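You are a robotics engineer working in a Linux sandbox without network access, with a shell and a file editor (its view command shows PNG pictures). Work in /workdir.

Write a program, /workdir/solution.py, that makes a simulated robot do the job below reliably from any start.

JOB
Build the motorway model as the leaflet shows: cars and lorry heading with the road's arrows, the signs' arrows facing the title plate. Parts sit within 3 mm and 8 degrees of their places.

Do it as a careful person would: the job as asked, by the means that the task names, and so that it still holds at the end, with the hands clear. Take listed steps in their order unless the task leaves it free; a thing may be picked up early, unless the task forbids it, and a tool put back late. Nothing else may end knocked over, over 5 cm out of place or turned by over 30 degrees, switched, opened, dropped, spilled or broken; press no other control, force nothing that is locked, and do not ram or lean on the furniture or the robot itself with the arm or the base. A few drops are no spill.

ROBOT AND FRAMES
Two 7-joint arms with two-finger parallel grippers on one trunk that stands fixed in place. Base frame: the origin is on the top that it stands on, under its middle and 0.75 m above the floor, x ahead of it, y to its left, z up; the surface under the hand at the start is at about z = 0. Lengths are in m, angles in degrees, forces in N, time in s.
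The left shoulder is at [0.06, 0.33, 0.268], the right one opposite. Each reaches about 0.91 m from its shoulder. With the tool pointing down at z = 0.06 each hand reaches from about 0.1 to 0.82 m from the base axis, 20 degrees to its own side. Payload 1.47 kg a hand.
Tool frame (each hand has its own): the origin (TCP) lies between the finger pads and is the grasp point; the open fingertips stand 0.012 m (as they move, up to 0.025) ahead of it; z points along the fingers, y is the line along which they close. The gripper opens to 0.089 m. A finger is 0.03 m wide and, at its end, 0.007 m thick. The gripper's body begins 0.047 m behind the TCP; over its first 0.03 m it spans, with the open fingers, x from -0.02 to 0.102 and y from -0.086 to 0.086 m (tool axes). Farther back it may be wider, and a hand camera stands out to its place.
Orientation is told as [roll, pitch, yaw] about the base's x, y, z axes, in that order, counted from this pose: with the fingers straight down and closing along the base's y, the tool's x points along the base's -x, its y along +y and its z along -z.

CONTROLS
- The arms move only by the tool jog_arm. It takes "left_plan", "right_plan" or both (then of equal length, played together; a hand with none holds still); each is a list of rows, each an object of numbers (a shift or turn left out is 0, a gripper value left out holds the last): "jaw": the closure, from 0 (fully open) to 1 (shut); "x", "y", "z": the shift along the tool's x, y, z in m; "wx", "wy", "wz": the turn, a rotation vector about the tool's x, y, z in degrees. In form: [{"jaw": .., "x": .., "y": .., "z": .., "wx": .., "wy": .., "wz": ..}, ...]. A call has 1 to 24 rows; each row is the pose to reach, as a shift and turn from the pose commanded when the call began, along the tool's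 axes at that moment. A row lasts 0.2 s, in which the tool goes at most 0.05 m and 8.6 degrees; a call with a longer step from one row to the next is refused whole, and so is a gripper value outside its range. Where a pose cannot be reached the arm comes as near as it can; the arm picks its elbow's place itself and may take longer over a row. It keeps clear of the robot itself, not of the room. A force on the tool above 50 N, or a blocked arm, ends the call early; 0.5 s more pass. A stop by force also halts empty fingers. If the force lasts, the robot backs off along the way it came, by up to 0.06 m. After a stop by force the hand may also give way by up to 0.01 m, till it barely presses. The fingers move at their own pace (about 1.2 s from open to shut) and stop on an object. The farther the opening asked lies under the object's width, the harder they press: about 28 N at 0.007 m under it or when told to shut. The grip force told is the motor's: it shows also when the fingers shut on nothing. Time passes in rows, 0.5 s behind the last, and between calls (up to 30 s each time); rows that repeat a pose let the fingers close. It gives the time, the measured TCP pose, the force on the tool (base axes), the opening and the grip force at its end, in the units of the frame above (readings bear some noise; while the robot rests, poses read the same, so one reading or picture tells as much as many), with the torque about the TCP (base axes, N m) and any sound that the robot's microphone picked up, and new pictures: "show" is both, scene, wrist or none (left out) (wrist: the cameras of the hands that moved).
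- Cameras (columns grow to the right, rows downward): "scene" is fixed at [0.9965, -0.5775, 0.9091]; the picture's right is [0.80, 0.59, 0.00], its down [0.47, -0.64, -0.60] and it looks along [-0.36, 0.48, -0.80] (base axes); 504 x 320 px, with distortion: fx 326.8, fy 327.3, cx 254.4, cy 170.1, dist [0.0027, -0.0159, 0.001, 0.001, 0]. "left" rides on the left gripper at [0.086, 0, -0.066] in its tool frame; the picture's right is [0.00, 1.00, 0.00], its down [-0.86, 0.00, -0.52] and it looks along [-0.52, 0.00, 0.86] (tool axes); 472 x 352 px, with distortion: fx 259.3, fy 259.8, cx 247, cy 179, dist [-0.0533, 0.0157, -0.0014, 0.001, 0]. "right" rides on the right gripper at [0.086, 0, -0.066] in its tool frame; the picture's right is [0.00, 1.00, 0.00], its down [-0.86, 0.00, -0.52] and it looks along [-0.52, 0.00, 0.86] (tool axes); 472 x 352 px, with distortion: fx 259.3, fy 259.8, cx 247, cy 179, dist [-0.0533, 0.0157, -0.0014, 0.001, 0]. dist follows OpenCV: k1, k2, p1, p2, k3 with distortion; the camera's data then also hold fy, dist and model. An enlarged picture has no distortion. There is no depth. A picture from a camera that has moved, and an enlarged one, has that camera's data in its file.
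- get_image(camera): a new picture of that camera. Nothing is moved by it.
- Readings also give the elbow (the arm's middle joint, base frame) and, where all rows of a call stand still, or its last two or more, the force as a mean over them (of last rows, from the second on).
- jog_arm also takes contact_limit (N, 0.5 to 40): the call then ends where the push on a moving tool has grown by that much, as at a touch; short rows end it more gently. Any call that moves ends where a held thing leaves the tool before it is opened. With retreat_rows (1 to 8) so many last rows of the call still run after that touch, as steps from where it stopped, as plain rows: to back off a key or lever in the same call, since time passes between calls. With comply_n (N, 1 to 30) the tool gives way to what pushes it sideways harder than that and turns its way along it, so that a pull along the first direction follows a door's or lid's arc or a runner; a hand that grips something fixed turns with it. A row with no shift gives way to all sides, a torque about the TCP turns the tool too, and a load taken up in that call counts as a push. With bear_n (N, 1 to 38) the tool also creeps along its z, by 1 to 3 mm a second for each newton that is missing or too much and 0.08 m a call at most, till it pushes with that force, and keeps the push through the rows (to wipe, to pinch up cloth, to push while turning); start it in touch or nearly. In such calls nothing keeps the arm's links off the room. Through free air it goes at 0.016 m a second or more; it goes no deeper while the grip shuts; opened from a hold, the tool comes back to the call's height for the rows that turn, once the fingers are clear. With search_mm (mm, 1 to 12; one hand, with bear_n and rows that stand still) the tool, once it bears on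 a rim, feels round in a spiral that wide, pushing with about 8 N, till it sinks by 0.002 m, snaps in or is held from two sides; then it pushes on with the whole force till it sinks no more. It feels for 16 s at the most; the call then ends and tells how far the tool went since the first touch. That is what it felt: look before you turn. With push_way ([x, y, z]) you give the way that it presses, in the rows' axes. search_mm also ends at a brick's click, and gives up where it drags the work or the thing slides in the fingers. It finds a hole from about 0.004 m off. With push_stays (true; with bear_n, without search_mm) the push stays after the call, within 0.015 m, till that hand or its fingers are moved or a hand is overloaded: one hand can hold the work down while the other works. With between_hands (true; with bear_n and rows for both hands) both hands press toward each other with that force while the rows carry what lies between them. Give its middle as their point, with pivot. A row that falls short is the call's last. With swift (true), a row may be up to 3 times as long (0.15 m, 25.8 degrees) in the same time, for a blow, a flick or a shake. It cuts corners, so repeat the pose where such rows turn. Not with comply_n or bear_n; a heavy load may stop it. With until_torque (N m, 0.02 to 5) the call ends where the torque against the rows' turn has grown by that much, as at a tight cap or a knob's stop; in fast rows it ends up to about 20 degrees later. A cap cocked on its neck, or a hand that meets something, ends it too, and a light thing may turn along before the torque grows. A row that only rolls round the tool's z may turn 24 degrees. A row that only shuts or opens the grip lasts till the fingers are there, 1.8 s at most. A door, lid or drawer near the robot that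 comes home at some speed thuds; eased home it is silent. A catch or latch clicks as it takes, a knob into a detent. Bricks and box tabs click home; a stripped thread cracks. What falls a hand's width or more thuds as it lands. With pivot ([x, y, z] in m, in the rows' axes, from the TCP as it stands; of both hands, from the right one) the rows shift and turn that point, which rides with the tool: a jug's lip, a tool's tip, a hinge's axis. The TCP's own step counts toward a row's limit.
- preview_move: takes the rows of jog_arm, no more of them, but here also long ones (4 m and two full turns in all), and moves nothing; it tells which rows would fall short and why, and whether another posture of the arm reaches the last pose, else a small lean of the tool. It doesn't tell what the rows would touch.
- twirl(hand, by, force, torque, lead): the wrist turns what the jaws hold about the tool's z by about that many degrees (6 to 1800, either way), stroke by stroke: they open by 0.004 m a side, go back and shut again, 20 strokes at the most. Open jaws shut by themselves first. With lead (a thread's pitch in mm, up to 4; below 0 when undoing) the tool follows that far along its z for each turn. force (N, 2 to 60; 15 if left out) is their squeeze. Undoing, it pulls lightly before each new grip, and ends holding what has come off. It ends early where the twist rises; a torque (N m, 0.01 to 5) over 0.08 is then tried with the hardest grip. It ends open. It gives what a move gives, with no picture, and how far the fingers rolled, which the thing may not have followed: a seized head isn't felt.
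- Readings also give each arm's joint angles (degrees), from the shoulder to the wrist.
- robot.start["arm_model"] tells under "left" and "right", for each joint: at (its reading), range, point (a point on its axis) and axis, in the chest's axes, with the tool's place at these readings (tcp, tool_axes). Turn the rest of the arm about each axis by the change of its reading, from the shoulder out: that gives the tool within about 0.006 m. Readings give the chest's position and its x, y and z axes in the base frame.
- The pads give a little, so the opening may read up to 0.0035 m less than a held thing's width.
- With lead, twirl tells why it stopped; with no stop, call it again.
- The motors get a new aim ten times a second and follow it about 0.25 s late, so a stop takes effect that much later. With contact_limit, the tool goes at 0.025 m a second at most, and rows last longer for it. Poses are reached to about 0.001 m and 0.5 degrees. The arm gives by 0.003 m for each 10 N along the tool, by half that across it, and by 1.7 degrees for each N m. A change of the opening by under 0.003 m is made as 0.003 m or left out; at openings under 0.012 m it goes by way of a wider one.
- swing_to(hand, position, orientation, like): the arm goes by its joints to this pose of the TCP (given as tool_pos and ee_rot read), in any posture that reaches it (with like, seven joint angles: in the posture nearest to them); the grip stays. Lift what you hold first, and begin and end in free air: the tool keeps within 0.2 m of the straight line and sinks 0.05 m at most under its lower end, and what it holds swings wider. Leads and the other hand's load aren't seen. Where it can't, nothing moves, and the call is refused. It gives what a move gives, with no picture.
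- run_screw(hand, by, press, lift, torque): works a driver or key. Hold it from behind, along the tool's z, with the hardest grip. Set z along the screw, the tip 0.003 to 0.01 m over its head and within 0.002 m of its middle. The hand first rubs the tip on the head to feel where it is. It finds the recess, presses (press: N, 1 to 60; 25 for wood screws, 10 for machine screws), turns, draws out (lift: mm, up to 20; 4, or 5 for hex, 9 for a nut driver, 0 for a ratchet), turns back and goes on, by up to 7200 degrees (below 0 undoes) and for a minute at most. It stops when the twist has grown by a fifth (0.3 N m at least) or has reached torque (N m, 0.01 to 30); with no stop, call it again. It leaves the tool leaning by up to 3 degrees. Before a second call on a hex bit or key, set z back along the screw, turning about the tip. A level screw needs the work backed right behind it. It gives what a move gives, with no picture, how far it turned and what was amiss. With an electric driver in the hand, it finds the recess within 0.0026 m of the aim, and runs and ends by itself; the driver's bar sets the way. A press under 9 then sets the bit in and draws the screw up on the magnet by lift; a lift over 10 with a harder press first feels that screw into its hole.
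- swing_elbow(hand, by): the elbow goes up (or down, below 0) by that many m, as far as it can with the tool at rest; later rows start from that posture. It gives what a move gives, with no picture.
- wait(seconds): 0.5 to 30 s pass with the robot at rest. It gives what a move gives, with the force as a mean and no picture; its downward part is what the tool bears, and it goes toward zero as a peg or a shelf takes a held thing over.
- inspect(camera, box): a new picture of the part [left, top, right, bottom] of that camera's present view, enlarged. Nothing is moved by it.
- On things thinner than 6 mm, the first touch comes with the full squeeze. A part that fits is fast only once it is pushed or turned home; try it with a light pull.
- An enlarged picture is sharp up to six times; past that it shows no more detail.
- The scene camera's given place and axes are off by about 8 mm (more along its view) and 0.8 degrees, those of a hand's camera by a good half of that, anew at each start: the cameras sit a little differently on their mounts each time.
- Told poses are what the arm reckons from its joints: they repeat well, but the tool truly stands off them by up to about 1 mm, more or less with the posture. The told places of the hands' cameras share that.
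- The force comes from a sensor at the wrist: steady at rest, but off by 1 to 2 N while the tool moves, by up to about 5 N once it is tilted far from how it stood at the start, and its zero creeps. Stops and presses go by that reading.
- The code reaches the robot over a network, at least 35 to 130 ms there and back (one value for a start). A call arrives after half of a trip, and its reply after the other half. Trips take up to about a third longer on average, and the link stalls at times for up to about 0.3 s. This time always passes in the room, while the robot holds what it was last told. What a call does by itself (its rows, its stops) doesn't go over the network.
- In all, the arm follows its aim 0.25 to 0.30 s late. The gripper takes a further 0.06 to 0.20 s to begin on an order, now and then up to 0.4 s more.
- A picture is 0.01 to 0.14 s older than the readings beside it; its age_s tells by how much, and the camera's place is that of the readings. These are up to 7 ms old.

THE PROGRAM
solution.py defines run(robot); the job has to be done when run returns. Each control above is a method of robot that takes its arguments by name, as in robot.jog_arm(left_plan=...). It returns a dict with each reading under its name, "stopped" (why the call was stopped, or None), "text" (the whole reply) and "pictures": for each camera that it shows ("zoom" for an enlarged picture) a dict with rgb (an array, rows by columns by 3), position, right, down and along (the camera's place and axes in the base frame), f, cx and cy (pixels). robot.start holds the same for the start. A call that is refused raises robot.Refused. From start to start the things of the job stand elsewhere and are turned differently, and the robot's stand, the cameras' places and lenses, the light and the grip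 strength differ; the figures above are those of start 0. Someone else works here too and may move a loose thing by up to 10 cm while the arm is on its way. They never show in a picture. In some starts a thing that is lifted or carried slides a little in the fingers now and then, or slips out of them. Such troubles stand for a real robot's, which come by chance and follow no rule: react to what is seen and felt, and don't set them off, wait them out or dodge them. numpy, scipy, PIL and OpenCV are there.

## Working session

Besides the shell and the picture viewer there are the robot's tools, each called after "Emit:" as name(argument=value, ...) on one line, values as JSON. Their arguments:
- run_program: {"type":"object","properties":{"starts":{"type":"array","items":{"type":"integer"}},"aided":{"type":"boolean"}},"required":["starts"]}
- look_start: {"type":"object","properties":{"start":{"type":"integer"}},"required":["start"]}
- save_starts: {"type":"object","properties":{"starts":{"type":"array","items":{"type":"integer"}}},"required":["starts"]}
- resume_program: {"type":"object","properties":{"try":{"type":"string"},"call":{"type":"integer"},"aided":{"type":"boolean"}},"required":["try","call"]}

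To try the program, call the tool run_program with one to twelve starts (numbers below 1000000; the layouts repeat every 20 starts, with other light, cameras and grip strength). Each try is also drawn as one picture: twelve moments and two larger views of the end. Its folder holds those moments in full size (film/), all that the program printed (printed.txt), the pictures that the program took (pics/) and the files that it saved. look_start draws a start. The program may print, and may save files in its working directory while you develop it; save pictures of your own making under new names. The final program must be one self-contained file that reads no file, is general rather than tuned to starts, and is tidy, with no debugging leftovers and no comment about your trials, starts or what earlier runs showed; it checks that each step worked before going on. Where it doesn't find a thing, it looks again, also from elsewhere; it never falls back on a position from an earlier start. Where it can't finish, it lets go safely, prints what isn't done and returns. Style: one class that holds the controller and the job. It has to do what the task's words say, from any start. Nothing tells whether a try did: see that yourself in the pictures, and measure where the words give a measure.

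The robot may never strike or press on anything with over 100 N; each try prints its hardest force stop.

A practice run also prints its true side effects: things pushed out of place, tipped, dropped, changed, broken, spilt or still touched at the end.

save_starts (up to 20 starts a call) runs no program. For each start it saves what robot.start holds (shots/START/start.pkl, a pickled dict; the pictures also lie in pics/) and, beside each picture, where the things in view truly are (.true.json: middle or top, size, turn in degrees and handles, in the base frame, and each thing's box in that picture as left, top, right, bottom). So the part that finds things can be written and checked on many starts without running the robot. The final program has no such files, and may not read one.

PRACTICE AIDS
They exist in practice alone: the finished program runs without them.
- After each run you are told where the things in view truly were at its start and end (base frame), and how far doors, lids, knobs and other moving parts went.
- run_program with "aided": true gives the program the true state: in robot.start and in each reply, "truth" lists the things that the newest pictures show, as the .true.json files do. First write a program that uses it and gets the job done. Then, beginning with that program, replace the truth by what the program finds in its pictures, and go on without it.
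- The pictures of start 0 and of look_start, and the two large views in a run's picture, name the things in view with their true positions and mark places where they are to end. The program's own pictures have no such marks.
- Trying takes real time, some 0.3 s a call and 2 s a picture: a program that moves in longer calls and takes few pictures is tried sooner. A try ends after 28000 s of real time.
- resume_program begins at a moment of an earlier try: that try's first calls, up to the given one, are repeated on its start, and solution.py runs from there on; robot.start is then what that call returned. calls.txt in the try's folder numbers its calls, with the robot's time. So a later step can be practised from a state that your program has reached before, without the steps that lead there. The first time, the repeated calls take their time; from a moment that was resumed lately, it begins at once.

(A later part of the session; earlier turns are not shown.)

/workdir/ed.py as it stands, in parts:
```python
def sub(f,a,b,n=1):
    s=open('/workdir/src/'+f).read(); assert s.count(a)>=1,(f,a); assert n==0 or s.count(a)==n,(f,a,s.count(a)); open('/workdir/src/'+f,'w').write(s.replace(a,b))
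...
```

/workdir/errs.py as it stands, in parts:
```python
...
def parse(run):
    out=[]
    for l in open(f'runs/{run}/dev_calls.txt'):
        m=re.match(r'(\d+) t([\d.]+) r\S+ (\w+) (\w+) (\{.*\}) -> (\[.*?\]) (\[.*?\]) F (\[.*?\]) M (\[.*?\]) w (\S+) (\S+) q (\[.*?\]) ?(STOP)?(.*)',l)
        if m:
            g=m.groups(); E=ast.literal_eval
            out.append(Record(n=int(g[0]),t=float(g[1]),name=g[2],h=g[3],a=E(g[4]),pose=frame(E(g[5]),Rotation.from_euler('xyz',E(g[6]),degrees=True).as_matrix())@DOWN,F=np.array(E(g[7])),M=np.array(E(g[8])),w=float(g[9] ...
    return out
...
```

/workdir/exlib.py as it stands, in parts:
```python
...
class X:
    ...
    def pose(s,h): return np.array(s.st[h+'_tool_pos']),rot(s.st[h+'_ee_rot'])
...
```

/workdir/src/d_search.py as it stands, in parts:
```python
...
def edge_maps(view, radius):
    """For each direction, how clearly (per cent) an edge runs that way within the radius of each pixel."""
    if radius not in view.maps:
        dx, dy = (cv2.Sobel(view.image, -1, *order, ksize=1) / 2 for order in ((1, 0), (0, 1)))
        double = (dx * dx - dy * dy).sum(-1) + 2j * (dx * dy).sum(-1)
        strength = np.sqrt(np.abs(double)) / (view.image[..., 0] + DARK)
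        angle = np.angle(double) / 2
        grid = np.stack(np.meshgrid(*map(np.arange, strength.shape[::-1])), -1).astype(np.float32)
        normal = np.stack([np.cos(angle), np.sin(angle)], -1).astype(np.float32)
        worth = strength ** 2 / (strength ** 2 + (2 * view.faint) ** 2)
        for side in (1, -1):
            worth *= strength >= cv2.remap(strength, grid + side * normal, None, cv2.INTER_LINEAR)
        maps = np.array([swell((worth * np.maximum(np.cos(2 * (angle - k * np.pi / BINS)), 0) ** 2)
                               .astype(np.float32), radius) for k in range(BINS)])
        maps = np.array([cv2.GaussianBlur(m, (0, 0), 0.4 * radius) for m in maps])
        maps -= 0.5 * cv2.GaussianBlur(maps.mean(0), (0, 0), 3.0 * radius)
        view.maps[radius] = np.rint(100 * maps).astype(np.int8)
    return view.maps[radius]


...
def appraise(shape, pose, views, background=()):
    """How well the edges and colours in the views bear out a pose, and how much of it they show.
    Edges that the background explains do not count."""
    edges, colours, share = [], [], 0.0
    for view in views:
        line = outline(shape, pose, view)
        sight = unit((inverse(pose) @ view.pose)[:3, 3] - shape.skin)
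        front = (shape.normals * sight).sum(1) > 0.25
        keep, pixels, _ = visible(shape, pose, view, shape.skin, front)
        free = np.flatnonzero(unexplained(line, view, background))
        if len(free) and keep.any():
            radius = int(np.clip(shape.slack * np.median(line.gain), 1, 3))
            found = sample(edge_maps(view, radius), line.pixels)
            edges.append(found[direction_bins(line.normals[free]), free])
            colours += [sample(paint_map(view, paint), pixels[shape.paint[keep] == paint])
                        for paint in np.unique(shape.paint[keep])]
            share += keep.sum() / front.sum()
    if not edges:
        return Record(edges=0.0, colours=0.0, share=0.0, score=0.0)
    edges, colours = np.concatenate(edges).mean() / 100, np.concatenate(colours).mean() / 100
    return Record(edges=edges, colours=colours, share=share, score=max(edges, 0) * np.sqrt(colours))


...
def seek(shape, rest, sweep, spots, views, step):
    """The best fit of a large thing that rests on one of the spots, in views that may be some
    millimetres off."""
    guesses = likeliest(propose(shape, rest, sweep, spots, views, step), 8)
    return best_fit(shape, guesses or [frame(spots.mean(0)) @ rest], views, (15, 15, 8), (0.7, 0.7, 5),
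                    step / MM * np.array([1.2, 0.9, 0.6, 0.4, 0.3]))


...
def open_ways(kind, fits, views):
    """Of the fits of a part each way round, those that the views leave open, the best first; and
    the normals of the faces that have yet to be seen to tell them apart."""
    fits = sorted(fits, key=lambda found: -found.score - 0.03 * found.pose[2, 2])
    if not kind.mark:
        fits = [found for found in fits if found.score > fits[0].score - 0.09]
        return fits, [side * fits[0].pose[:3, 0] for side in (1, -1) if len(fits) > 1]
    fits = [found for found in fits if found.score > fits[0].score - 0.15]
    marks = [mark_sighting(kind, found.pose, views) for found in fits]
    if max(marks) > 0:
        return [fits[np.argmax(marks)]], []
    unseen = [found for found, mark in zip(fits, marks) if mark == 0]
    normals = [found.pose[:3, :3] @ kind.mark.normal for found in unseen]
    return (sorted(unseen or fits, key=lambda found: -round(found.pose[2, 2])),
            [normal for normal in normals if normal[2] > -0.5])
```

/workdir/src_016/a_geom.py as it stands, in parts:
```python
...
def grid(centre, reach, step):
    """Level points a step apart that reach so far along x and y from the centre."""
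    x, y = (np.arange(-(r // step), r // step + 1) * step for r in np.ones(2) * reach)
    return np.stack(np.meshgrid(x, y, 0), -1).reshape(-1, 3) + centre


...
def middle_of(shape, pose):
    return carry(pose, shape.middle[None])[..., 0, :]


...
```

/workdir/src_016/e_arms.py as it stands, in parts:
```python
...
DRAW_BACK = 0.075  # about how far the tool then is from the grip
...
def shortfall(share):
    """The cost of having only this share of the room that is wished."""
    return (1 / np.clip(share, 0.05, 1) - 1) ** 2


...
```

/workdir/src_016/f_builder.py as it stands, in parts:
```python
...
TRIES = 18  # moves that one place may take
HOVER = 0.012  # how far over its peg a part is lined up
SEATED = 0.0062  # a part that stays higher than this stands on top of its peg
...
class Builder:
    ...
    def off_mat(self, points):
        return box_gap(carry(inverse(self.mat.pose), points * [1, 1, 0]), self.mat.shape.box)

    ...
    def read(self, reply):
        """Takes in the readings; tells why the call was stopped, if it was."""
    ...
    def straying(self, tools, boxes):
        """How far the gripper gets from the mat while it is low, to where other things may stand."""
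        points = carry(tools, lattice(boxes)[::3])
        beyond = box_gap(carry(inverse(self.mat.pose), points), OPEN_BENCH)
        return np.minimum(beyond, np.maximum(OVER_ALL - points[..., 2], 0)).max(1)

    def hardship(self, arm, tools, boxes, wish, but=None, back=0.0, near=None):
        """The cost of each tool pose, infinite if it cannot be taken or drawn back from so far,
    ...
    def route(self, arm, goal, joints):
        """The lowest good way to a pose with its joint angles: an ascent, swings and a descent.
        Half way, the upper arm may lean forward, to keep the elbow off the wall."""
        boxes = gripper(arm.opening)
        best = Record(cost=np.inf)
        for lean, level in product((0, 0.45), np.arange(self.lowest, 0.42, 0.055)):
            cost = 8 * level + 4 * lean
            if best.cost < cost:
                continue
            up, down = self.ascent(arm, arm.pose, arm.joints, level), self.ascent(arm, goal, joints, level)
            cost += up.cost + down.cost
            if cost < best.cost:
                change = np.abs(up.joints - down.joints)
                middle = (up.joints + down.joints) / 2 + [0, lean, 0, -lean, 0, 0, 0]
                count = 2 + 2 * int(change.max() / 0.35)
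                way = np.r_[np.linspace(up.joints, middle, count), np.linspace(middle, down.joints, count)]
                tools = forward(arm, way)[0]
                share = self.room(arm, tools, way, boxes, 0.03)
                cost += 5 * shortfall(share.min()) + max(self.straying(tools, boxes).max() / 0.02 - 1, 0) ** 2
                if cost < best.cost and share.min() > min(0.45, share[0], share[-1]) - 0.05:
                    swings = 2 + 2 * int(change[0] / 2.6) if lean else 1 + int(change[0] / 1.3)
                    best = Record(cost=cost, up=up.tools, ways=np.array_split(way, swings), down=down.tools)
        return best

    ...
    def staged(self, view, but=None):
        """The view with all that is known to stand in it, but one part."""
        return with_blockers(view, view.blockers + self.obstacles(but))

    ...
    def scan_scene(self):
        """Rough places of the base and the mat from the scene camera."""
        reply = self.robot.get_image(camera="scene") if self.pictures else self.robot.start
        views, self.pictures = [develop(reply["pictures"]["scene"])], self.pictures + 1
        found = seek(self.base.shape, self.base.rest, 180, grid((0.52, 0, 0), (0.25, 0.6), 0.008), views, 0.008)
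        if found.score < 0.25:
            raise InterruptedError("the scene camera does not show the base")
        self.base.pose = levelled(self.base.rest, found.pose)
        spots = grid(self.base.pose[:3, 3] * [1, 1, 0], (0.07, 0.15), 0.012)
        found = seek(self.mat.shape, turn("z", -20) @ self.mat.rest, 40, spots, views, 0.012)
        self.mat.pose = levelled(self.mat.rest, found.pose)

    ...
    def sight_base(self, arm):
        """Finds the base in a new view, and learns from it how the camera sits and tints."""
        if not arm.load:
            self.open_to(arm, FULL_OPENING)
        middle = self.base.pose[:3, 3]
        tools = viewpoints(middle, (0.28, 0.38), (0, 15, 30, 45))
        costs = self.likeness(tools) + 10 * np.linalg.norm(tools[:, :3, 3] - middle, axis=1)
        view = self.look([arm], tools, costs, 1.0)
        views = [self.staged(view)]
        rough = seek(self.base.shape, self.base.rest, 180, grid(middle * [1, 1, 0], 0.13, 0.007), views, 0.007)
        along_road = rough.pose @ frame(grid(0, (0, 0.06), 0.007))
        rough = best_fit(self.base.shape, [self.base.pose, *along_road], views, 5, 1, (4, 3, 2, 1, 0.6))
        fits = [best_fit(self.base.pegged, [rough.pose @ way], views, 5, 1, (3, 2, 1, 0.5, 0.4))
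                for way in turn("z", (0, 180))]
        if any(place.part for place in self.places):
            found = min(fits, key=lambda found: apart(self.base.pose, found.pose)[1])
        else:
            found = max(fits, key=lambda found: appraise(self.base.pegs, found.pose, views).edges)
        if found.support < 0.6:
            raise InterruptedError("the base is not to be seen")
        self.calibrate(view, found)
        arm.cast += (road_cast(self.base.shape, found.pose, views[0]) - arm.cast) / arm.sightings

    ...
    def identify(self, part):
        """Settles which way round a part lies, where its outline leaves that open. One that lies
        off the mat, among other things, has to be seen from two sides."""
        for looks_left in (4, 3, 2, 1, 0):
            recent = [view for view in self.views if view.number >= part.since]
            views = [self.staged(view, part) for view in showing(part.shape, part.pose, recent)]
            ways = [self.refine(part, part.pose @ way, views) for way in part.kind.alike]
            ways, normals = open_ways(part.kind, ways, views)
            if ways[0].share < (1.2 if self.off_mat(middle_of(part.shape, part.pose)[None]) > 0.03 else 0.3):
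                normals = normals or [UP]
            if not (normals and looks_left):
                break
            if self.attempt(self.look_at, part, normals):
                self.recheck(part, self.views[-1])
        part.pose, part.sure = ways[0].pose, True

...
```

```bash
cd /workdir; sed -n 720,1010p src/f_builder.py; cat tail.py
```

```text
            if not (normals and looks_left):
                break
            if self.attempt(self.look_at, part, normals):
                self.recheck(part, self.views[-1])
        part.pose, part.sure = ways[0].pose, True

    # ------------------------------------------------------------ planning

    def best_move(self, arm, part, goals, surcharges, limit=np.inf):
        """The cheapest way for an arm to bring a part to one of some poses, if it costs less
        than the limit."""
        best = Record(cost=limit, arm=None)
        holding = arm.load is part
        for grips in [arm.grips] if holding else grips_of(part.kind):
            boxes = gripper(grips.width, grips.opened, STAND_OFF)
            picks = grips.costs + (0 if holding else
                                   rough_cost(arm, part.shape, part.pose[None], grips, 40)[0] + arm.parked)
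            puts = rough_cost(arm, part.shape, goals, grips, 30) + surcharges[:, None]
            rough = picks + puts.min(0)
            for batch in np.array_split(np.argsort(rough)[:1500], 15):
                batch = batch[rough[batch] < best.cost]
                if not len(batch):
                    break
                cost, joints = np.zeros(1), arm.joints[None]
                if not holding:
                    cost, joints = self.hardship(arm, part.pose @ grips.poses[batch], boxes, 0.008, part, DRAW_BACK)
                totals = puts[:, batch] + picks[batch] + cost + 0.08 * np.abs(joints - arm.joints).max(1)
                pairs = np.argsort(totals, axis=None)[:200]
                goal, grip = np.unravel_index(pairs[totals.flat[pairs] < best.cost], totals.shape)
                if len(goal):
                    tools = goals[goal] @ grips.poses[batch[grip]]
                    cost, final = self.hardship(arm, tools, boxes, 0.008, part, DRAW_BACK)
                    cost += totals[goal, grip] + 0.08 * np.abs(final - joints[grip]).max(1)
                    k = cost.argmin()
                    if cost[k] < best.cost:
                        best = Record(cost=cost[k], arm=arm, part=part, goal=goals[goal[k]], place=None,
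                                      grip=grips.poses[batch[grip[k]]], width=grips.width, opened=grips.opened)
        return best

    def plan(self, place):
        """The move of a part to its place; or to a better place to take it from; or of a part
        that is in the way."""
        holder = self.holder()
        arms = [holder] if holder else self.arms
        parts = [holder.load] if holder else [part for part in self.loose() if part.name == place.name]
        best = Record(cost=np.inf, arm=None)
        for part, arm in product(parts, arms):
            if part.name == place.name and not (holder and holder.regrip):
                goals = self.base.pose @ place.pose @ part.kind.turns
                move = self.best_move(arm, part, goals, np.zeros(len(goals)), best.cost)
                if move.arm:
                    best, best.place = move, place
        for part in parts:
            if best.cost > 6 + 10 * part.stagings:
                move = self.plan_rest(arms, part, best.cost, 4 + 10 * part.stagings)
                best = move if move.arm else best
        if parts and not best.arm and not holder:
            for other in sorted(self.loose(), key=lambda other: apart(other.pose, parts[0].pose)[0]):
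                if not best.arm and not other.stagings and apart(other.pose, parts[0].pose)[0] < 0.2:
                    best = self.plan_rest(arms, other)
        return best

    def free_spots(self, arm, part):
        """The three best spots on the mat for an arm to put a part down, with their costs."""
        radius = np.linalg.norm(part.shape.size[:2]) / 2
        spots = carry(self.mat.pose, grid(0, self.mat.shape.size[:2] / 2 - min(radius + 0.01, 0.05), 0.02))
        gap = np.min([box_gap(carry(inverse(thing.pose), spots + 0.01 * UP), thing.shape.box)
                      for thing in (self.base, *self.standing(part))], axis=0)
        costs = np.where(gap > radius + 0.008, 3 * shortfall(gap / (radius + 0.045)), np.inf)
        for shoulder in (arm.points[0], min(self.arms, key=self.base_distance).points[0]):
            costs += ((np.linalg.norm((spots - shoulder)[:, :2], axis=1) - 0.48) / 0.2) ** 4
        for _ in range(3):
            best = costs.argmin()
            yield spots[best], costs[best]
            costs[np.linalg.norm(spots - spots[best], axis=1) < 0.06] = np.inf

    def plan_rest(self, arms, part, limit=np.inf, surcharge=0.0):
        """The cheapest move of a part to a free spot: upright, or else so that it can be gripped by
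        its sides, with its top towards the arm that is to take it next; in any case not as it lies now."""
        rests = (turn("z", np.arange(0, 360, 30))[:, None] @ part.kind.stands).reshape(-1, 4, 4)
        sides = np.concatenate([part.kind.turns[:, :3, "xy".index(hold[0])]
                                for hold in part.kind.holds if hold[0] != "z"])
        awkward = np.abs(rests[:, 2, :3] @ sides.T).min(1) > 0.9
        shoulder = min(self.arms, key=self.base_distance).points[0]
        best = Record(cost=limit, arm=None)
        for arm in arms:
            for spot, cost in self.free_spots(arm, part):
                goals, tops = frame(spot) @ rests, rests[:, :3, 2]
                worse = np.select([tops[:, 2] > 0.99, tops[:, 2] > 0.5, tops[:, 2] < -0.5], [0, 2, 40],
                                  14 + 20 * awkward - 3 * tops @ unit((shoulder - spot) * [1, 1, 0]))
                if part.pose is not None:
                    worse += 30 * ((apart(part.pose, goals)[0] < 0.1) & (tops @ part.pose[:3, 2] > 0.8))
                    worse += 8 * part.stagings * (tops[:, 2] < min(part.pose[2, 2] + 0.3, 0.5))
                move = self.best_move(arm, part, goals, worse + cost + surcharge, best.cost)
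                best = move if move.arm else best
        return best

    # ------------------------------------------------------------ handling

    def pick(self, move):
        arm, part = move.arm, move.part
        self.open_to(arm, move.opened)
        self.travel(arm, part.pose @ stand_off(part.shape, move.grip), part.pose @ move.grip)
        view = self.picture(arm, 1.25)
        self.recheck(part, view)
        self.review(view, part)
        above, tool = part.pose @ stand_off(part.shape, move.grip), part.pose @ move.grip
        boxes = gripper(move.width, move.opened, STAND_OFF)
        leeway = np.array([tool, shift(z=1.2 * MM) @ tool])
        if self.hardship(arm, leeway, boxes, 0.008, part, near=arm.joints)[0].min() > move.cost + 4:
            arm.failures.append(tool)
            raise InterruptedError(f"the {part.name} needs another grip")
        stopped = self.jog(arm, [above, tool], contact_limit=6)
        if stopped and apart(arm.pose, tool)[0] < 2.5 * MM:
            stopped = None
        if not stopped:
            self.read(self.play(arm, [{"jaw": 1.0}]))
        if stopped or not -4.5 * MM < arm.opening - move.width < 3 * MM:
            trouble = stopped or f"the fingers shut to {arm.opening / MM:.0f} mm"
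            arm.failures.append(tool)
            if arm.opening < MM:
                part.kind.mirages.append(middle_of(part.shape, part.pose))
            self.open_to(arm, max(move.opened, arm.opening + 0.006 * (not stopped)))
            self.jog(arm, [above])
            self.recheck(part, self.picture(arm, 1.25))
            raise InterruptedError(f"no grip on the {part.name}: {trouble}")
        arm.load, arm.held, arm.regrip = part, inverse(move.grip), False
        arm.grips = Record(width=move.width, opened=move.opened, poses=move.grip[None], costs=np.zeros(1))
        self.take_off_map(part)

    def check_load(self, arm, view):
        """Sees how the part sits in the fingers, and raises an error if it has left them. One that
        has slid far is to be set down and gripped anew."""
        part = arm.load
        found = fit_in_hand(part.shape, arm, [with_blockers(view, view.blockers[:1])])
        if arm.opening < arm.grips.width - 5 * MM or found.score < 0.2 and arm.opening < 5 * MM:
            arm.load, part.last = None, arm.pose @ arm.held
            raise InterruptedError(f"the {part.name} has slipped out of the fingers")
        far = np.greater(apart(arm.pose @ arm.held, found.pose), (0.009, 16)).any()
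        arm.regrip |= (far or found.score < 0.2) and part.stagings < 3
        arm.held = inverse(arm.pose) @ found.pose
        arm.grips.poses = inverse(arm.held)[None]
        view.blockers[1:] = [(part.shape, found.pose)]

    def check_base(self, view):
        """The base's pose in a close view; if it has been moved, it is sought and an error raised."""
        shape, views, spreads = self.base.pegged, [self.staged(view)], (2.5, 1.5, 0.8, 0.5, 0.3)
        found = best_fit(shape, [self.base.pose], views, (2, 2, 0.6), (0.1, 0.1, 0.5), spreads)
        if found.support < 0.75:
            guesses = [found.pose, *(self.base.pose @ frame(grid(0, 0.01, 0.01)))]
            found = best_fit(shape, guesses, views, (10, 10, 0.6), (0.1, 0.1, 3), (7, 4, *spreads))
        if found.support < 0.55:
            self.sight_base(view.arm)
            raise InterruptedError("the base was not where it had been")
        self.set_base(levelled(self.base.rest, found.pose))
        return found.pose

    def line_up(self, move):
        """Holds the part over the goal of a move; returns the tool's pose for it to be there."""
        arm, part, goal = move.arm, move.part, move.goal
        above, on_base = shift(z=part.kind.peg_height + HOVER), inverse(self.base.pose) @ goal
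        tool = goal @ inverse(arm.held)
        if np.greater(apart(arm.pose, above @ tool), (0.02, 10)).any():
            self.travel(arm, above @ tool, tool)
        for _ in range(3):
            view = self.picture(arm)
            self.check_load(arm, view)
            if move.place and arm.regrip:
                raise InterruptedError(f"the {part.name} does not sit in the fingers as it should")
            if move.place:
                goal = self.check_base(view) @ on_base
                move.goal = self.base.pose @ on_base
            tool = goal @ inverse(arm.held)
            if np.less(apart(arm.pose, above @ tool), (0.004, 3)).all():
                break
            boxes = gripper(arm.grips.width, arm.grips.opened, STAND_OFF)
            if np.isinf(self.hardship(arm, tool[None], boxes, 0.008, part, near=arm.joints)[0][0]):
                raise InterruptedError(f"the {part.name} has slid too far in the fingers")
            self.jog(arm, [above @ tool])
        return tool

    def lower(self, arm, tool, height):
        """Brings the tool down on a pose, gently from a height on, till it touches; tells how far
        above the pose that is."""
        self.jog(arm, [shift(z=height) @ tool])
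        self.jog(arm, [shift(z=-6 * MM) @ tool], 1.5 * MM, contact_limit=5)
        return arm.pose[2, 3] - tool[2, 3]

    def let_go(self, arm):
        """Opens the fingers and draws the hand back; returns a view of the part."""
        part = arm.load
        self.open_to(arm, arm.grips.opened)
        part.pose, part.since, arm.load = arm.pose @ arm.held, self.pictures, None
        self.jog(arm, [part.pose @ stand_off(part.shape, inverse(arm.held))])
        return self.picture(arm, 1.25)

    def put_in_place(self, move):
        """Puts the held part on its peg and presses it home. As feeling round for the peg may drag
        the base, that is kept for later attempts. A part that touches too early has slid along
        the camera's line of sight, which no picture shows."""
        arm, part, peg = move.arm, move.part, move.part.kind.peg_height
        for search in ({}, {"search_mm": 3}, {"search_mm": 5}) if part.stagings else ({}, {}, {}):
            tool = self.line_up(move)
            height = self.lower(arm, tool, peg + HOVER)
            if 1.5 * MM < height < peg + 5 * MM:
                down = (-UP @ arm.pose[:3, :3]).tolist()
                self.read(self.play(arm, [{}] * 10, bear_n=PRESS, push_way=down, **search))
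                arm.aim, height = arm.pose, arm.pose[2, 3] - tool[2, 3]
            if height < SEATED:
                break
            sight = tool[:3, :3] @ (middle_of(part.shape, arm.held) - CAMERA)
            slide = frame(sight / min(sight[2], -0.05) * -max(height - peg, 0))
            arm.held = inverse(tool) @ slide @ tool @ arm.held
            self.jog(arm, [shift(z=max(height, peg) + HOVER) @ tool])
        else:
            arm.regrip = True
            raise InterruptedError(f"the {part.name} does not go onto its peg")
        view = self.let_go(arm)
        part.pose, part.place, part.sure, move.place.part = move.goal, move.place, False, part
        part.sure = self.sits(part, view)
        self.review(view, part)

    def put_down(self, move):
        """Sets the held part down on the mat, where it is to be gripped anew."""
        arm, part = move.arm, move.part
        self.lower(arm, self.line_up(move), HOVER)
        part.stagings, part.sure = part.stagings + 1, part.sure and not arm.regrip
        view = self.let_go(arm)
        if 0.5 < move.goal[2, 2] < 0.99:
            part.pose, part.sure = laid(part.kind, move.goal, MAT_TOP), False
        self.recheck(part, view)
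        self.review(view, part)

    def put_aside(self, arm):
        """Sets the held part down on a free spot, just as it hangs."""
        part, (spot, _) = arm.load, next(self.free_spots(arm, arm.load))
        turned = turn("z", np.arange(0, 360, 15)) @ frame(axes=(arm.pose @ arm.held)[:3, :3])
        tools = np.array([frame(spot) @ resting(part.shape, way) for way in turned]) @ inverse(arm.held)
        high = shift(z=OVER_PARTS + 0.02) @ tools
        best = self.easiest([arm], high, np.zeros(len(high)))[1]
        self.travel(arm, high[best], tools[best])
        self.lower(arm, tools[best], HOVER)
        self.let_go(arm)
        self.take_off_map(part)

    # ------------------------------------------------------------ checking the model

    def sits(self, part, view):
        """Whether a close view shows a placed part down on its peg and the right way round."""
        goal = self.check_base(view) @ inverse(self.base.pose) @ part.pose
        views = [self.staged(view, part)]
        home = best_fit(part.shape, [goal], views, 0.5, (0.4, 0.4, 2), (1.5, 1, 0.6, 0.4))
        others = [shift(z=part.kind.peg_height) @ goal, *(goal @ turn("z", (0, 180)))]
        other = best_fit(part.shape, others, views, 3, 4, (3, 2, 1.2, 0.7, 0.4))
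        best = other if other.score > home.score + 0.08 else home
        distance, angle = apart(goal @ part.kind.turns, best.pose)
        return (best.score > FOUND - 0.06 and distance.min() < 2.8 * MM and angle.min() < 7
                and mark_sighting(part.kind, best.pose, views) >= 0)

    def check_seat(self, part):
        """Looks again at a placed part that is in doubt. If it does not sit, it counts as loose;
        one that carries others has to sit."""
        carries = any(other.place and other.pose[2, 3] > part.pose[2, 3] + MM
                      and overlap(part.shape, part.pose, other.shape, other.pose) > 0
                      for other in self.standing(part))
        front = part.kind.mark and part.pose[:3, :3] @ part.kind.mark.normal
        sides = turn("z", range(0, 360, 45))[:, :3, 0]
        part.sure = True
        normals = [front] if part.kind.mark and front[2] > -0.5 else sides
        if not (carries or any(self.sits(part, self.look_at(part, normals)) for _ in range(2))):
            print(f"The {part.name} does not sit in its place.")
            part.place.part, part.place, part.sure, part.since = None, None, False, self.pictures - 2
            self.recheck(part, self.views[-1])

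    def look_model_over(self):
        """Sees from both ends of the road that every part is still in its place."""
        for side, target in ((1, (0, 0, 0.03)), (-1, (0, 0.05, 0.07))):
            tools = viewpoints(carry(self.base.pose, np.array([target])), 0.28, (30, 45, 55))
            eyes = (inverse(self.base.pose) @ tools @ shift(*CAMERA))[:, :3, 3]
            view = self.look(self.arms, tools, -15 * side * eyes[:, 1], 1.15)
            self.check_base(view)
            self.review(view)


def run(robot):
    Builder(robot).run()


import time, pickle, os, sys
def _pp(T): return '(%.1f %.1f %.1f | %.1f %.1f %.1f)'%(*(T[:3,3]*1e3),*Rotation.from_matrix(T[:3,:3]).as_euler('xyz',degrees=True))
def _st(o): return '(%.1f %.1f %.1f | %.1f %.1f %.1f)'%(*(o[:3]*1e3),*np.degrees(o[3:]))
_best=best_fit; _last=[]
def best_fit(*a,**k):
    r=_best(*a,**k); _last.append(r); del _last[:-40]; return r
class Logged(Builder):
    save=False
    def read(s,reply):
        s.t=reply['t']; s.reply=reply; return super().read(reply)
    def calibrate(s,view,found):
        super().calibrate(view,found); print(' cal',view.arm.name,'sup %.2f'%found.support,_pp(s.base.pose),_pp(view.arm.lens))
    def find_leaflet(s):
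        super().find_leaflet(); print(' leaf %.2f'%_last[-1].score,_pp(s.leaflet.pose),'mat',_pp(s.mat.pose))
    def find(s,parts,views):
        t=time.time(); super().find(parts,views)
        print(' find %d views %.0fs:'%(len(views),time.time()-t),', '.join(p.name+(' -' if p.pose is None else ' %d,%d,%d/%d'%(*(middle_of(p.shape,p.pose)[:2]*1e3),heading(p.pose),np.degrees(np.arccos(min(p.pose[2,2],1))))) for p in parts))
    def identify(s,part):
        n=s.pictures; super().identify(part); print(' ident',part.name,s.pictures-n,'looks',_pp(part.pose))
    def plan(s,place):
        t=time.time(); m=super().plan(place)
        if not m.arm: return m
        tilt=lambda T:np.degrees(np.arccos(min(-T[2,2],1)))
        print('t%d p%d plan %s %s cost %.1f w%d tilt %d>%d %s %.1fs'%(s.t,s.pictures,m.part.name,m.arm.name,m.cost,m.width*1e3,tilt(m.part.pose@m.grip) if m.part.pose is not None else -1,tilt(m.goal@m.grip),'' if m.place else 'STAGE '+_pp(m.goal),time.time()-t)); return m
    def recheck(s,part,view):
        P=part.pose
        try: super().recheck(part,view)
        finally: print(' recheck p%d %.2f'%(view.number,s.refined.score),'-' if part.pose is None else _st(offset(P,part.pose)))
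    def check_load(s,arm,view):
        H=arm.held; _last.clear()
        try: super().check_load(arm,view)
        finally: print(' load w%.1f'%(arm.opening*1e3),' '.join('%.2f'%f.score for f in _last),_st(offset(H,arm.held)),'dz %.1f'%(((arm.pose@arm.held)[2,3]-(arm.pose@H)[2,3])*1e3))
    def check_base(s,view):
        B=s.base.pose
        try: return super().check_base(view)
        finally: print(' base sup %.2f'%_last[-1].support,_st(offset(B,_last[-1].pose)))
    def sits(s,part,view):
        ok=super().sits(part,view); h,o=_last[-2:]; g=_last[-3].pose@inverse(s.base.pose)@part.pose
        print(' sits',part.name,ok,'home %.2f'%h.score,_st(offset(g,h.pose)),'other %.2f'%o.score,_st(offset(g,o.pose))); return ok
    def lower(s,arm,tool,height):
        z=super().lower(arm,tool,height); print(' lowered %.1f'%(z*1e3),np.round((arm.pose[:2,3]-tool[:2,3])*1e3,1)); s.tool=tool; return z
    def let_go(s,arm):
        print(' let go',np.round((arm.pose[:3,3]-s.tool[:3,3])*1e3,1)); return super().let_go(arm)
    def fit_mat(s,shifts):
        super().fit_mat(shifts); print(' mat %.2f'%_last[-1].score,_pp(s.mat.pose),'leaf',_pp(s.leaflet.pose))
    def attempt(s,step,*a):
        def traced(*a):
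            try: step(*a)
            except ValueError: import traceback; traceback.print_exc(file=sys.stdout); raise
        return super().attempt(traced,*a)
    def refine(s,part,guess,views):
        r=super().refine(part,guess,views); s.refined=r; return r
    def review(s,view,but=None):
        before=[p for p in s.standing() if p.place and p.sure]; super().review(view,but)
        for p in before:
            if not p.sure: print(' doubt',p.name,'in view',view.number)
_ways=open_ways
def open_ways(kind,fits,views):
    if len(fits)>1: print('  ways',' '.join('%.2f/up%d/m%.2f'%(f.score,round(f.pose[2,2]),mark_sighting(kind,f.pose,views)) for f in fits),[v.number for v in views])
    return _ways(kind,fits,views)
#--run
import re, traceback
class Spy:
    def __init__(s,robot):
        s.r=robot; s.start=robot.start; s.Refused=robot.Refused; s.n=0; s.f=open('dev_calls.txt','w'); s.b=None; s.truth={}; s.t0=time.time(); s.np=0
        os.makedirs('dev',exist_ok=True); pickle.dump(robot.start,open('dev/start.pkl','wb'))
    def __getattr__(s,name):
        def call(**k):
            s.n+=1; t=time.time(); a={q:v for q,v in k.items() if not q.endswith('_plan')}; h=k.get('hand') or k.get('camera')
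            for q in HANDS:
                if q+'_plan' in k: h=q; a['rows']=len(k[q+'_plan']); a['last']={x:round(y,4) for x,y in k[q+'_plan'][-1].items()}
            for q in ('position','orientation','like','push_way','box'):
                if q in a: a[q]=np.round(a[q],3).tolist()
            try: r=getattr(s.r,name)(**k)
            except s.Refused as e:
                print(s.n,name,a,'REFUSED',e,file=s.f,flush=True); print('  refused',name,e); raise
            h=h if h in HANDS else getattr(s,'h','left'); s.h=h
            if 't' not in r: print('%d r%.0f+%.1f'%(s.n,t-s.t0,time.time()-t),name,h,'picture',s.b and s.b.pictures,file=s.f,flush=True)
            else: print('%d t%.1f r%.0f+%.1f'%(s.n,r['t'],t-s.t0,time.time()-t),name,h,a,'->',r[h+'_tool_pos'],r[h+'_ee_rot'],'F',r[h+'_ft_force'],'M',r[h+'_moment'],'w',r[h+'_grip_width'],r[h+'_gripper_force'],'q',r[h+'_joint angles'],'STOP' if r['stopped'] else '',r['stopped'] or '',file=s.f,flush=True)
            extra=[l for l in r.get('text','').split('\n') if not re.match(r'(left_|right_|t:|chest|left joints allow|right joints allow|$)',l)]
            if name not in('get_image','inspect') and extra: print('     TEXT',' | '.join(extra)[:700],file=s.f,flush=True)
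            if r.get('stopped') or 'bear_n' in k: print('  #%d'%s.n,name,{q:v for q,v in a.items() if q in('bear_n','search_mm','contact_limit')},'z %.1f'%(r[h+'_tool_pos'][2]*1e3),'F',r[h+'_ft_force'],'stop:',r['stopped'])
            if r.get('pictures') and s.b:
                b=s.b; key,p=next(iter(r['pictures'].items()))
                pickle.dump(dict(call=s.n,cam=h,pic=dict(p,rgb=cv2.imencode('.png',p['rgb'])[1]),truth=r.get('truth'),base=b.base.pose,mat=b.mat.pose,leaflet=b.leaflet.pose,
                    arms={a.name:dict(lens=a.lens,mount=a.mount,pose=a.pose,opening=a.opening,load=next((i for i,q in enumerate(b.parts) if q is a.load),None),held=getattr(a,'held',None)) for a in b.arms},
                    parts=[(q.name,q.pose,bool(q.place)) for q in b.parts]),open('dev/%03d.pkl'%b.pictures,'wb'))
            return r
        return call
class Real(Logged):
    setbacks=0
    def extra(s,name,r):
        p=next(iter(r['pictures'].values())); s.robot.n+=1; print(s.robot.n,'extra',name,file=s.robot.f,flush=True)
        pickle.dump(dict(p,rgb=cv2.imencode('.png',p['rgb'])[1]),open('dev/%s%03d.pkl'%(name,s.pictures-1),'wb'))
    def check_load(s,arm,view):
        if EXTRA:
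            p=s.robot.start['pictures']['scene']; c=carry(inverse(camera_pose(p)),middle_of(arm.load.shape,arm.pose@arm.held)[None])[0]
            u=np.clip(c[:2]/c[2]*p['f']+[p['cx'],p['cy']],[43,28],[460,291])
            s.extra('s',s.robot.r.inspect(camera='scene',box=np.r_[u-[42,27],u+[42,27]].tolist()))
        super().check_load(arm,view)
    def pick(s,move):
        super().pick(move)
        if EXTRA: s.extra('g',s.robot.r.get_image(camera=move.arm.name))
    def attempt(s,step,*a):
        ok=super().attempt(step,*a); s.setbacks+=not ok
        if not getattr(s,'ending',0) and (s.setbacks>MAX_SETBACKS or time.time()-s.robot.t0>MAX_REAL): s.ending=1; raise RuntimeError('dev limit')
        return ok
    def work_on(s,place):
        print('-- call %d real %d'%(s.robot.n,time.time()-s.robot.t0)); super().work_on(place)
def run(robot):
    spy=Spy(robot); b=spy.b=Real(spy); k=int(re.search(r'start(\d+)',os.getcwd()).group(1))
    if k in ONLY: b.places=[p for i,p in enumerate(b.places) if i in ONLY[k]]
    b.run(); print('END t %.0f real %.0f pictures %d setbacks %d'%(b.t,time.time()-spy.t0,b.pictures,b.setbacks))
```

```bash
cd /workdir; awk 'length>108 {print FILENAME":"FNR": "length}' src/*.py; cat src/*.py > /tmp/all.py; python3 -m pyflakes /tmp/all.py 2>&1 | head; python3 - <<'E'
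import ast,re,collections
s=open('/tmp/all.py').read(); t=ast.parse(s)
names=[n.name for n in ast.walk(t) if isinstance(n,ast.FunctionDef)]+[x.id for n in t.body if isinstance(n,ast.Assign) for tg in n.targets for x in ast.walk(tg) if isinstance(x,ast.Name)]
for n in names:
    c=len(re.findall(r'\b'+n+r'\b',s))
    if c<2: print('unused',n)
kw=set(k.arg for n in ast.walk(t) if isinstance(n,ast.Call) and getattr(n.func,'id','')=='Record' for k in n.keywords if k.arg)
for k in kw:
    if not re.search(r'\.'+k+r'\b',s): print('unused field',k)
print(collections.Counter(len(l)//10*10 for l in s.split('\n') if len(l)>=100))
E
cat ed.py
```

```text
src/f_builder.py:338: 110
src/f_builder.py:464: 112
src/f_builder.py:500: 111
src/f_builder.py:718: 109
src/f_builder.py:745: 116
src/f_builder.py:756: 111
python3.13: No module named pyflakes
unused __init__
unused field colours
Counter({100: 80, 110: 5})
def sub(f,a,b,n=1):
    s=open('/workdir/src/'+f).read(); assert s.count(a)>=1,(f,a); assert n==0 or s.count(a)==n,(f,a,s.count(a)); open('/workdir/src/'+f,'w').write(s.replace(a,b))
def between(f,a,b,new):
    s=open('/workdir/src/'+f).read(); assert s.count(a)==1,(a,s.count(a)); i=s.index(a); j=s.index(b,i); open('/workdir/src/'+f,'w').write(s[:i]+new+s[j:])
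```

```bash
cd /workdir; python3 - <<'E'
from ed import *
import re
F='f_builder.py'
sub(F,'''                cost += 5 * shortfall(share.min()) + max(self.straying(tools, boxes).max() / 0.02 - 1, 0) ** 2
''','''                astray = self.straying(tools, boxes).max()
                cost += 5 * shortfall(share.min()) + max(astray / 0.02 - 1, 0) ** 2
''')
sub(F,'''        found = seek(self.base.shape, self.base.rest, 180, grid((0.52, 0, 0), (0.25, 0.6), 0.008), views, 0.008)
''','''        spots = grid((0.52, 0, 0), (0.25, 0.6), 0.008)
        found = seek(self.base.shape, self.base.rest, 180, spots, views, 0.008)
''')
sub(F,'''        views = [self.staged(view)]
        rough = seek(self.base.shape, self.base.rest, 180, grid(middle * [1, 1, 0], 0.13, 0.007), views, 0.007)
''','''        views, spots = [self.staged(view)], grid(middle * [1, 1, 0], 0.13, 0.007)
        rough = seek(self.base.shape, self.base.rest, 180, spots, views, 0.007)
''')
sub(F,'''            if ways[0].share < (1.2 if self.off_mat(middle_of(part.shape, part.pose)[None]) > 0.03 else 0.3):
''','''            off_mat = self.off_mat(middle_of(part.shape, part.pose)[None]) > 0.03
            if ways[0].share < (1.2 if off_mat else 0.3):
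''')
sub(F,'''                    cost, joints = self.hardship(arm, part.pose @ grips.poses[batch], boxes, 0.008, part, DRAW_BACK)
''','''                    tools = part.pose @ grips.poses[batch]
                    cost, joints = self.hardship(arm, tools, boxes, NEAR_MISS, part, DRAW_BACK)
''')
sub(F,'''                        best = Record(cost=cost[k], arm=arm, part=part, goal=goals[goal[k]], place=None,
                                      grip=grips.poses[batch[grip[k]]], width=grips.width, opened=grips.opened)
''','''                        best = Record(cost=cost[k], arm=arm, part=part, goal=goals[goal[k]], place=None,
                                      grip=grips.poses[batch[grip[k]]], width=grips.width,
                                      opened=grips.opened)
''')
sub(F,'boxes, 0.008, part','boxes, NEAR_MISS, part',3)
sub(F,'NEAR_MISS','MARGIN',0)
sub(F,'''HOVER = 0.012''','''MARGIN = 0.008  # the room that is wished round the gripper at a grip
HOVER = 0.012''')
sub('d_search.py','''        grid = np.stack(np.meshgrid(*map(np.arange, strength.shape[::-1])), -1).astype(np.float32)''','''        pixels = np.stack(np.meshgrid(*map(np.arange, strength.shape[::-1])), -1).astype(np.float32)''')
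sub('d_search.py','cv2.remap(strength, grid + side','cv2.remap(strength, pixels + side')
sub('d_search.py','Record(edges=0.0, colours=0.0, share=0.0, score=0.0)','Record(edges=0.0, share=0.0, score=0.0)')
sub('d_search.py','Record(edges=edges, colours=colours, share=share,','Record(edges=edges, share=share,')
sub('d_search.py','''    return (sorted(unseen or fits, key=lambda found: -round(found.pose[2, 2])),''','''    return (sorted(unseen or fits, key=lambda found: -round(found.pose[2, 2])),''')
E
grep -n "\.colours" *.py | head; grep -n "\bkind(" src/*.py; awk 'length>108 {print FILENAME":"FNR": "length}' src/*.py; ./mk.sh dev; sed -n 1,200p fake.py | head -150
```

```text
colstat2.py:25:                if m.sum()>8: out.append((run,n,v.d['cam'],name,paint,sample(np.moveaxis(v.rgb,-1,0),px[m][::m.sum()//60+1]).T,a.edges,a.colours))
t_beam2.py:22:print([(o[1].number,round(appraise(S0,nudged(poses2[o[0]],o[2]),[o[1]]).score,2),round(appraise(S,nudged(poses2[o[0]],o[2]),[o[1]]).score,2),round(appraise(S,nudged(poses2[o[0]],o[2]),[o[1]]).colours,2)) for o in obs])
t_car.py:7:    S=KIT()[n].shape; print(n,'%.2f'%f.score,'share %.1f'%f.share,middle_of(S,f.pose)*1e3,pp(f.pose)[-32:],[(w.number,round(appraise(S,f.pose,[w]).edges,2),round(appraise(S,f.pose,[w]).colours,2)) for w in v].__repr__().replace('np.float64',''))
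t_col.py:19:                if m.sum()>8: D[name,str(p)].append((run,n,rgb[m],a.edges,a.colours))
t_find.py:30:                if len(px): c=np.median(sample(np.moveaxis(v.rgb,-1,0),px),1); out.append('e%.2f c%.2f h(%.2f,%.2f) L%d'%(a.edges,a.colours,*(hue(c)-v.cast),c.mean()))
t_search.py:31:            if len(shown)<=cnt+2: print('    score %.2f prop %.2f edges %.2f col %.2f share %.1f supp %.2f rest %d'%(s,sc,a.edges,a.colours,a.share,r.support,j),m*1e3,round(heading(r.pose)))
src/b_shapes.py:101:def kind(shape, folds, lying, holds, alike=(), mark=None, tips=None, peg_height=8):
src/b_shapes.py:139:        "hedge": kind(build([block("green", 16, 56, (0, 16), 2)]), 2, sides[::2],
src/b_shapes.py:143:        "lorry": kind(lorry(), 1, sides[:2] + [("x", 160), ("x", -90)],
src/b_shapes.py:146:        "container": kind(build([block("azure", 23.1, 61, (0, 25.9))]), 2, sides[::2] + [("x", 90)],
src/b_shapes.py:150:        "tree": kind(tree(), 12, [("y", 78)], [("x", 34, (-4, 4), (36, 44), 0)]),
src/b_shapes.py:151:        "post": kind(post(), 4, [("y", 96)],
src/b_shapes.py:153:        "beam": kind(beam(), 2, [("x", 90)],
src/b_shapes.py:157:        "lamp": kind(lamp(), 2, [("x", 93)],
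src/b_shapes.py:162:        kinds[colour + " car"] = kind(
src/b_shapes.py:168:        kinds[name + " sign"] = kind(
2245 solution.py
from dev import *
import dev
from truth import things
from mont import load
import copy
COL={k:np.array(v[0],float) for k,v in PAINTS.items()}; COL['mat']=np.array([105.,88,68]); COL['table']=np.array([165.,175,188]); COL['white']=np.array([175.,185,190])
_build=dev.build
def keep(solids,marks=(),*a,**k):
    r=_build(solids,marks,*a,**k); r.solids=list(solids); r.marks=list(marks); return r
dev.build=keep
DIRS=unit(np.array([d for d in product((-1,0,1),repeat=3) if any(d)],float))
def faces(shape):
    if not hasattr(shape,'faces'):
        shape.faces=[]
        for b in shape.solids:
            P=b.corners if b.rounding==0 else (b.corners[:,None]+b.rounding*DIRS).reshape(-1,3)
            h=ConvexHull(P); shape.faces.append((P[h.simplices],h.equations[:,:3],b.colour))
    return shape.faces
def render(items,cam,f,c,size,rng):
    S=2; im=np.zeros((size[1]*S,size[0]*S,3),np.uint8)+110; back=inverse(cam); L=unit(np.array([.3,.4,1]))
    def poly(P,col):
        if (P[:,2]<.01).all(): return
        if (P[:,2]<.01).any():
            Q=[]
            for a,b in zip(P,np.roll(P,-1,0)):
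                if a[2]>=.01: Q.append(a)
                if (a[2]>=.01)!=(b[2]>=.01): Q.append(a+(b-a)*(.01-a[2])/(b[2]-a[2]))
            P=np.array(Q)
        u=(P[:,:2]/P[:,2:]*f+c+.5)*S-.5
        if (u.max(0)<0).any() or (u.min(0)>np.array(size)*S).any(): return
        cen=u.mean(0); u=u-.35*np.sign(u-cen)*(np.abs(u-cen)>.5)
        cv2.fillPoly(im,[np.round(np.clip(u,-1e5,1e5)*16).astype(np.int32)],[float(x) for x in col],cv2.LINE_8,4)
    todo=[]
    for shape,pose,layer in items:
        T=back@pose; d0=np.linalg.norm(middle_of(shape,T))
        for k,(tri,n,col) in enumerate(faces(shape)):
            lay=layer if layer>=9 or k==0 else 9
            todo.append((lay,-np.linalg.norm(carry(T,tri.reshape(-1,3).mean(0)[None])) if lay==9 and layer<9 else -d0,carry(pose,tri.reshape(-1,3))[:,2].mean(),len(todo),shape,T,pose,k))
    for lay,_,_,_,shape,T,pose,k in sorted(todo,key=lambda t:t[:4]):
        tri,n,col=shape.faces[k]; P=carry(T,tri.reshape(-1,3)).reshape(-1,3,3); nn=n@T[:3,:3].T
        sh=.72+.38*(n@pose[:3,:3].T@L)
        for j in np.flatnonzero((nn*P[:,0]).sum(1)<0): poly(P[j],COL[col]*sh[j])
        for m in shape.marks:
            if not inside(shape.planes[k],m.corners.mean(0)[None],.6*MM)[0]: continue
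            C=m.corners
            if len(C)==2: a=np.cross(unit(C[1]-C[0]),m.normal)*.9*MM; C=np.array([C[0]+a,C[1]+a,C[1]-a,C[0]-a])
            Q=carry(T,C)
            if (T[:3,:3]@m.normal)@Q[0]<0: poly(Q,COL[m.colour]*(.72+.38*(pose[:3,:3]@m.normal@L))*(1.3 if m.colour=='grey' else 1))
    im=cv2.resize(im,size,interpolation=cv2.INTER_AREA).astype(np.float32)
    return np.clip(cv2.GaussianBlur(im,(0,0),.5)+rng.normal(0,1.5,im.shape),0,255).astype(np.uint8)
class Refused(Exception): pass
class Fake:
    Refused=Refused
    def __init__(s,k,trouble=0,seed=0):
        s.rng=rng=np.random.default_rng(k+100*seed); s.trouble=trouble; st=load(k); s.K=dev.kit(); s.t=0; s.npic=0; s.ncall=0; s.events=[]
        T=things(k); B=[t for t in T if t['name']=='base'][0]
        sy=-.3 if k in(4,8,14,15,17,18) else {6:-.05,7:.05,13:-.05,19:-.05}.get(k,0); sx=-.05*(k==19)
        s.base=shift(*B['centre'][:2],.022)@turn('z',B['yaw']); s.mat=shift(.522+sx,sy,.006)
        s.sh=dict(base=dev.model_base(dev.base_pegs()),mat=dev.work_mat(),leaf=dev.leaflet(),table=keep([block('table',900,2400,(-30,0))],(),50,100),pegs=keep(dev.base_pegs()))
        s.leaf=shift(0,0,.002)@pickle.load(open('/workdir/leaves.pkl','rb'))[k]; s.table=shift(.27+sx,0,0)
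        s.rack=np.array([[(.05+sx,-.75+sy,0),(.275+sx,-.45+sy,.16)],[(.05+sx,-.75+sy,0),(.25+sx,-.55+sy,.28)],[(.48+sx,-.74+sy,0),(.62+sx,-.6+sy,.04)]])
        s.parts=[]
        for t in T:
            if t['name'] not in s.K: continue
            kd=s.K[t['name']]; c=np.array(t['centre'])
            R=turn('z',t['yaw'])@(kd.rests[1] if t['tilt']>60 else np.eye(4))
            if 1<t['tilt']<60:
                d=c[:2]-s.mat[:2,3]; ax=np.argmax(np.abs(d)-[.16,.44]); R=turn('yx'[ax],t['tilt']*np.sign(d[ax])*(1,-1)[ax])@R
            P=frame(c-middle_of(kd.shape,R))@R
            if not 1<t['tilt']<60: P[2,3]+=s.floor(c[None])[0]-carry(P,kd.shape.corners)[:,2].min()
            s.parts.append(Record(name=t['name'],kind=kd,shape=kd.shape,pose=P,home=None))
        for n in ['beam','blue sign','green sign','orange sign']+['lamp']*(2-sum(p.name=='lamp' for p in s.parts)):
            kd=s.K[n]
            while True:
                c=np.array([rng.uniform(.39,.47 if n=='beam' else .66)+sx,rng.uniform(-.42,-.17)+sy,.006]); P=frame(c)@turn('z',rng.uniform(0,360))
                if s.free(kd.shape,P,.025): break
            s.parts.append(Record(name=n,kind=kd,shape=kd.shape,pose=P,home=None))
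        for n,kd in s.K.items():
            if 'sign' in n: kd.shape.marks.append(patch('white','-y',-1.5,oblong(0,27,4,18)))
            elif kd.mark or 'car' in n: kd.shape.marks.append(patch('dark','-z',0,oblong(0,0,6.7,16.7)))
        s.places=[Record(name=n,pose=shift(x*MM,y*MM,z*MM)@turn('z',a)) for step in STEPS for n,x,y,z,a in step]
        s.arms={h:arm_model(st,h) for h in HANDS}
        for a in s.arms.values():
            a.q=a.zero.copy(); a.pose=a.tool.copy(); a.w=.089; a.lens=nudged(np.eye(4),np.r_[rng.normal(0,.003,3),rng.normal(0,.005,3)]); a.load=None
        s.st=st; s.start=dict(st,**s.reply(None)); s.start['pictures']=dict(st['pictures'],scene=s.pic('scene'))
    def free(s,shape,P,gap,but=None):
        c=carry(P,shape.cloud)
        return all(box_gap(carry(inverse(q),c),b).min()>gap for q,b in [(p.pose,p.shape.box) for p in s.parts if p is not but]+[(s.base,s.sh['base'].box),(s.leaf,LEAFLET_BULK),(np.eye(4),s.rack)])
    def floor(s,P):
        h=np.zeros(len(P))
        for T,half,z in((s.mat,(.16,.44),.006),(s.base,(.13,.13),.022)): h[(np.abs(carry(inverse(T),P)[:,:2])<half).all(1)]=z
        return h
    def reply(s,stopped):
        r=dict(stopped=stopped,t=s.t,text='',pictures={}); s.ncall+=1
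        for h,a in s.arms.items():
            r.update({h+'_tool_pos':a.pose[:3,3].round(4).tolist(),h+'_ee_rot':Rotation.from_matrix((a.pose@DOWN)[:3,:3]).as_euler('xyz',degrees=True).round(1).tolist(),h+'_joint angles':np.degrees(a.q).round(1).tolist(),h+'_grip_width':a.w,h+'_ft_force':[0,0,0],h+'_moment':[0,0,0],h+'_gripper_force':0})
        return r
    def pic(s,h,box=None):
        p=s.st['pictures'][h]; size=p['rgb'].shape[1::-1]; f=p['f']; c=np.array([p['cx'],p['cy']]); s.npic+=1
        if box: z=size[0]/(box[2]-box[0]); f*=z; c=(c-box[:2])*z
        told=camera_pose(p) if h=='scene' else s.arms[h].pose@s.arms[h].mount
        cam=told@(s.arms[h].lens if h!='scene' else nudged(np.eye(4),np.array([.005,-.005,.008,.008,-.008,.004])))
        it=[(s.sh['table'],s.table,0),(s.sh['mat'],s.mat,1),(s.sh['base'],s.base,2),(s.sh['leaf'],s.leaf,3)]+[(q.shape,q.pose,11 if h!='scene' and q is s.arms[h].load else 9) for q in s.parts]
        if h!='scene':
            w=s.arms[h].w/MM; tip=fingertip(w*MM)/MM
            it.append((keep([block('dark',30,sorted((k*w/2,k*(w/2+8))),(tip-50,tip)) for k in(1,-1)],(),30,50),s.arms[h].pose,10))
        return dict(rgb=render(it,cam,f,c,size,s.rng),f=f,cx=c[0],cy=c[1],position=told[:3,3],right=told[:3,0],down=told[:3,1],along=told[:3,2])
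    def get_image(s,camera): return dict(pictures={camera:s.pic(camera)})
    def inspect(s,camera,box): return dict(pictures={'zoom':s.pic(camera,box)})
    def wait(s,seconds): s.t+=seconds; return s.reply(None)
    def note(s,txt):
        if txt not in s.events[-3:]: s.events.append(txt); print('   !!',txt)
    def seat_of(s,p):
        for pl in s.places:
            if pl.name!=p.name: continue
            for G in s.base@pl.pose@p.kind.turns:
                o=offset(G,p.pose)
                if np.linalg.norm(o[:2])<.012 and o[2]<.02 and np.linalg.norm(o[3:])<.3:
                    e=np.linalg.norm((carry(p.pose,p.shape.box[0]*[.9,.9,0])-carry(G,p.shape.box[0]*[.9,.9,0]))[:,:2],axis=1).max() if p.name=='beam' else np.linalg.norm(o[:2])
                    return G,o[2],e,pl
        return None
    def step(s,a,q,pose,guard):
        a.q,a.pose=q,pose
        if a.load: a.load.pose=pose@a.held
        if np.abs(q[2])>1.7: s.flips=getattr(s,'flips',0)+1
        B=gripper(a.w); back=inverse(pose); pts=carry(pose,lattice(B))
        for p in s.parts:
            if p is not a.load and np.linalg.norm(p.pose[:3,3]-pose[:3,3])<.35:
                if gripper_gap(carry(back@p.pose,p.shape.cloud),B).min()==0: s.note('gripper hits '+p.name)
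                if a.load and not s.seat_of(a.load) and overlap(a.load.shape,a.load.pose,p.shape,p.pose)>0: s.note('load hits '+p.name)
        if (pts[:,2]<s.floor(pts)).any(): s.note('gripper hits floor')
        if box_gap(carry(inverse(s.leaf),pts),LEAFLET_BULK).min()==0 : s.note('hits leaflet')
        if box_gap(carry(inverse(s.leaf),links(a,q[None])[0]),s.sh['leaf'].box).min()<.048: g=box_gap(carry(inverse(s.leaf),links(a,q[None])[0]),s.sh['leaf'].box); s.note(a.name+' link hits leaflet ball %d gap %.0f'%(g.argmin(),g.min()*200//1*5))
        if box_gap(pts,s.rack).min()==0: s.note('hits rack/cloth %s'%pts[box_gap(pts,s.rack).argmin()].round(2))
        if a.load and guard:
            st=s.seat_of(a.load); c=carry(a.load.pose,a.load.shape.corners)
            if st: return st[1]<(0 if st[2]<.0006 else .005 if st[2]<.0016 else a.load.kind.peg_height)
            return (c[:,2]<s.floor(c)).any()
    def settle(s,p,rest=None):
        if rest is None:
            R=[r@t for r in p.kind.rests for t in p.kind.turns]+([r@t for r in p.kind.rests for t in p.kind.alike] if p.kind.mark else [])
            rest=max(R,key=lambda r:r[2,:3]@p.pose[2,:3]); up=Rotation.align_vectors([UP],[p.pose[:3,:3]@rest[2,:3]])[0].as_matrix(); rest=frame(axes=up@p.pose[:3,:3])
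        m=middle_of(p.shape,p.pose); p.pose=shift(m[0],m[1],s.floor(m[None])[0])@resting(p.shape,rest)
    def disturb(s,a):
        r=s.rng
        if s.trouble and a.load and r.random()<.05*s.trouble:
            d=shift(r.normal(0,.003),0,abs(r.normal(0,.003)))@turn('y',r.normal(0,6)); a.held=d@a.held; a.load.pose=a.pose@a.held; print('   ~~ slide',pp(d))
        if s.trouble and a.load and r.random()<.03*s.trouble:
            p=a.load; a.load=None; a.w=0; P=p.pose
            while True:
```

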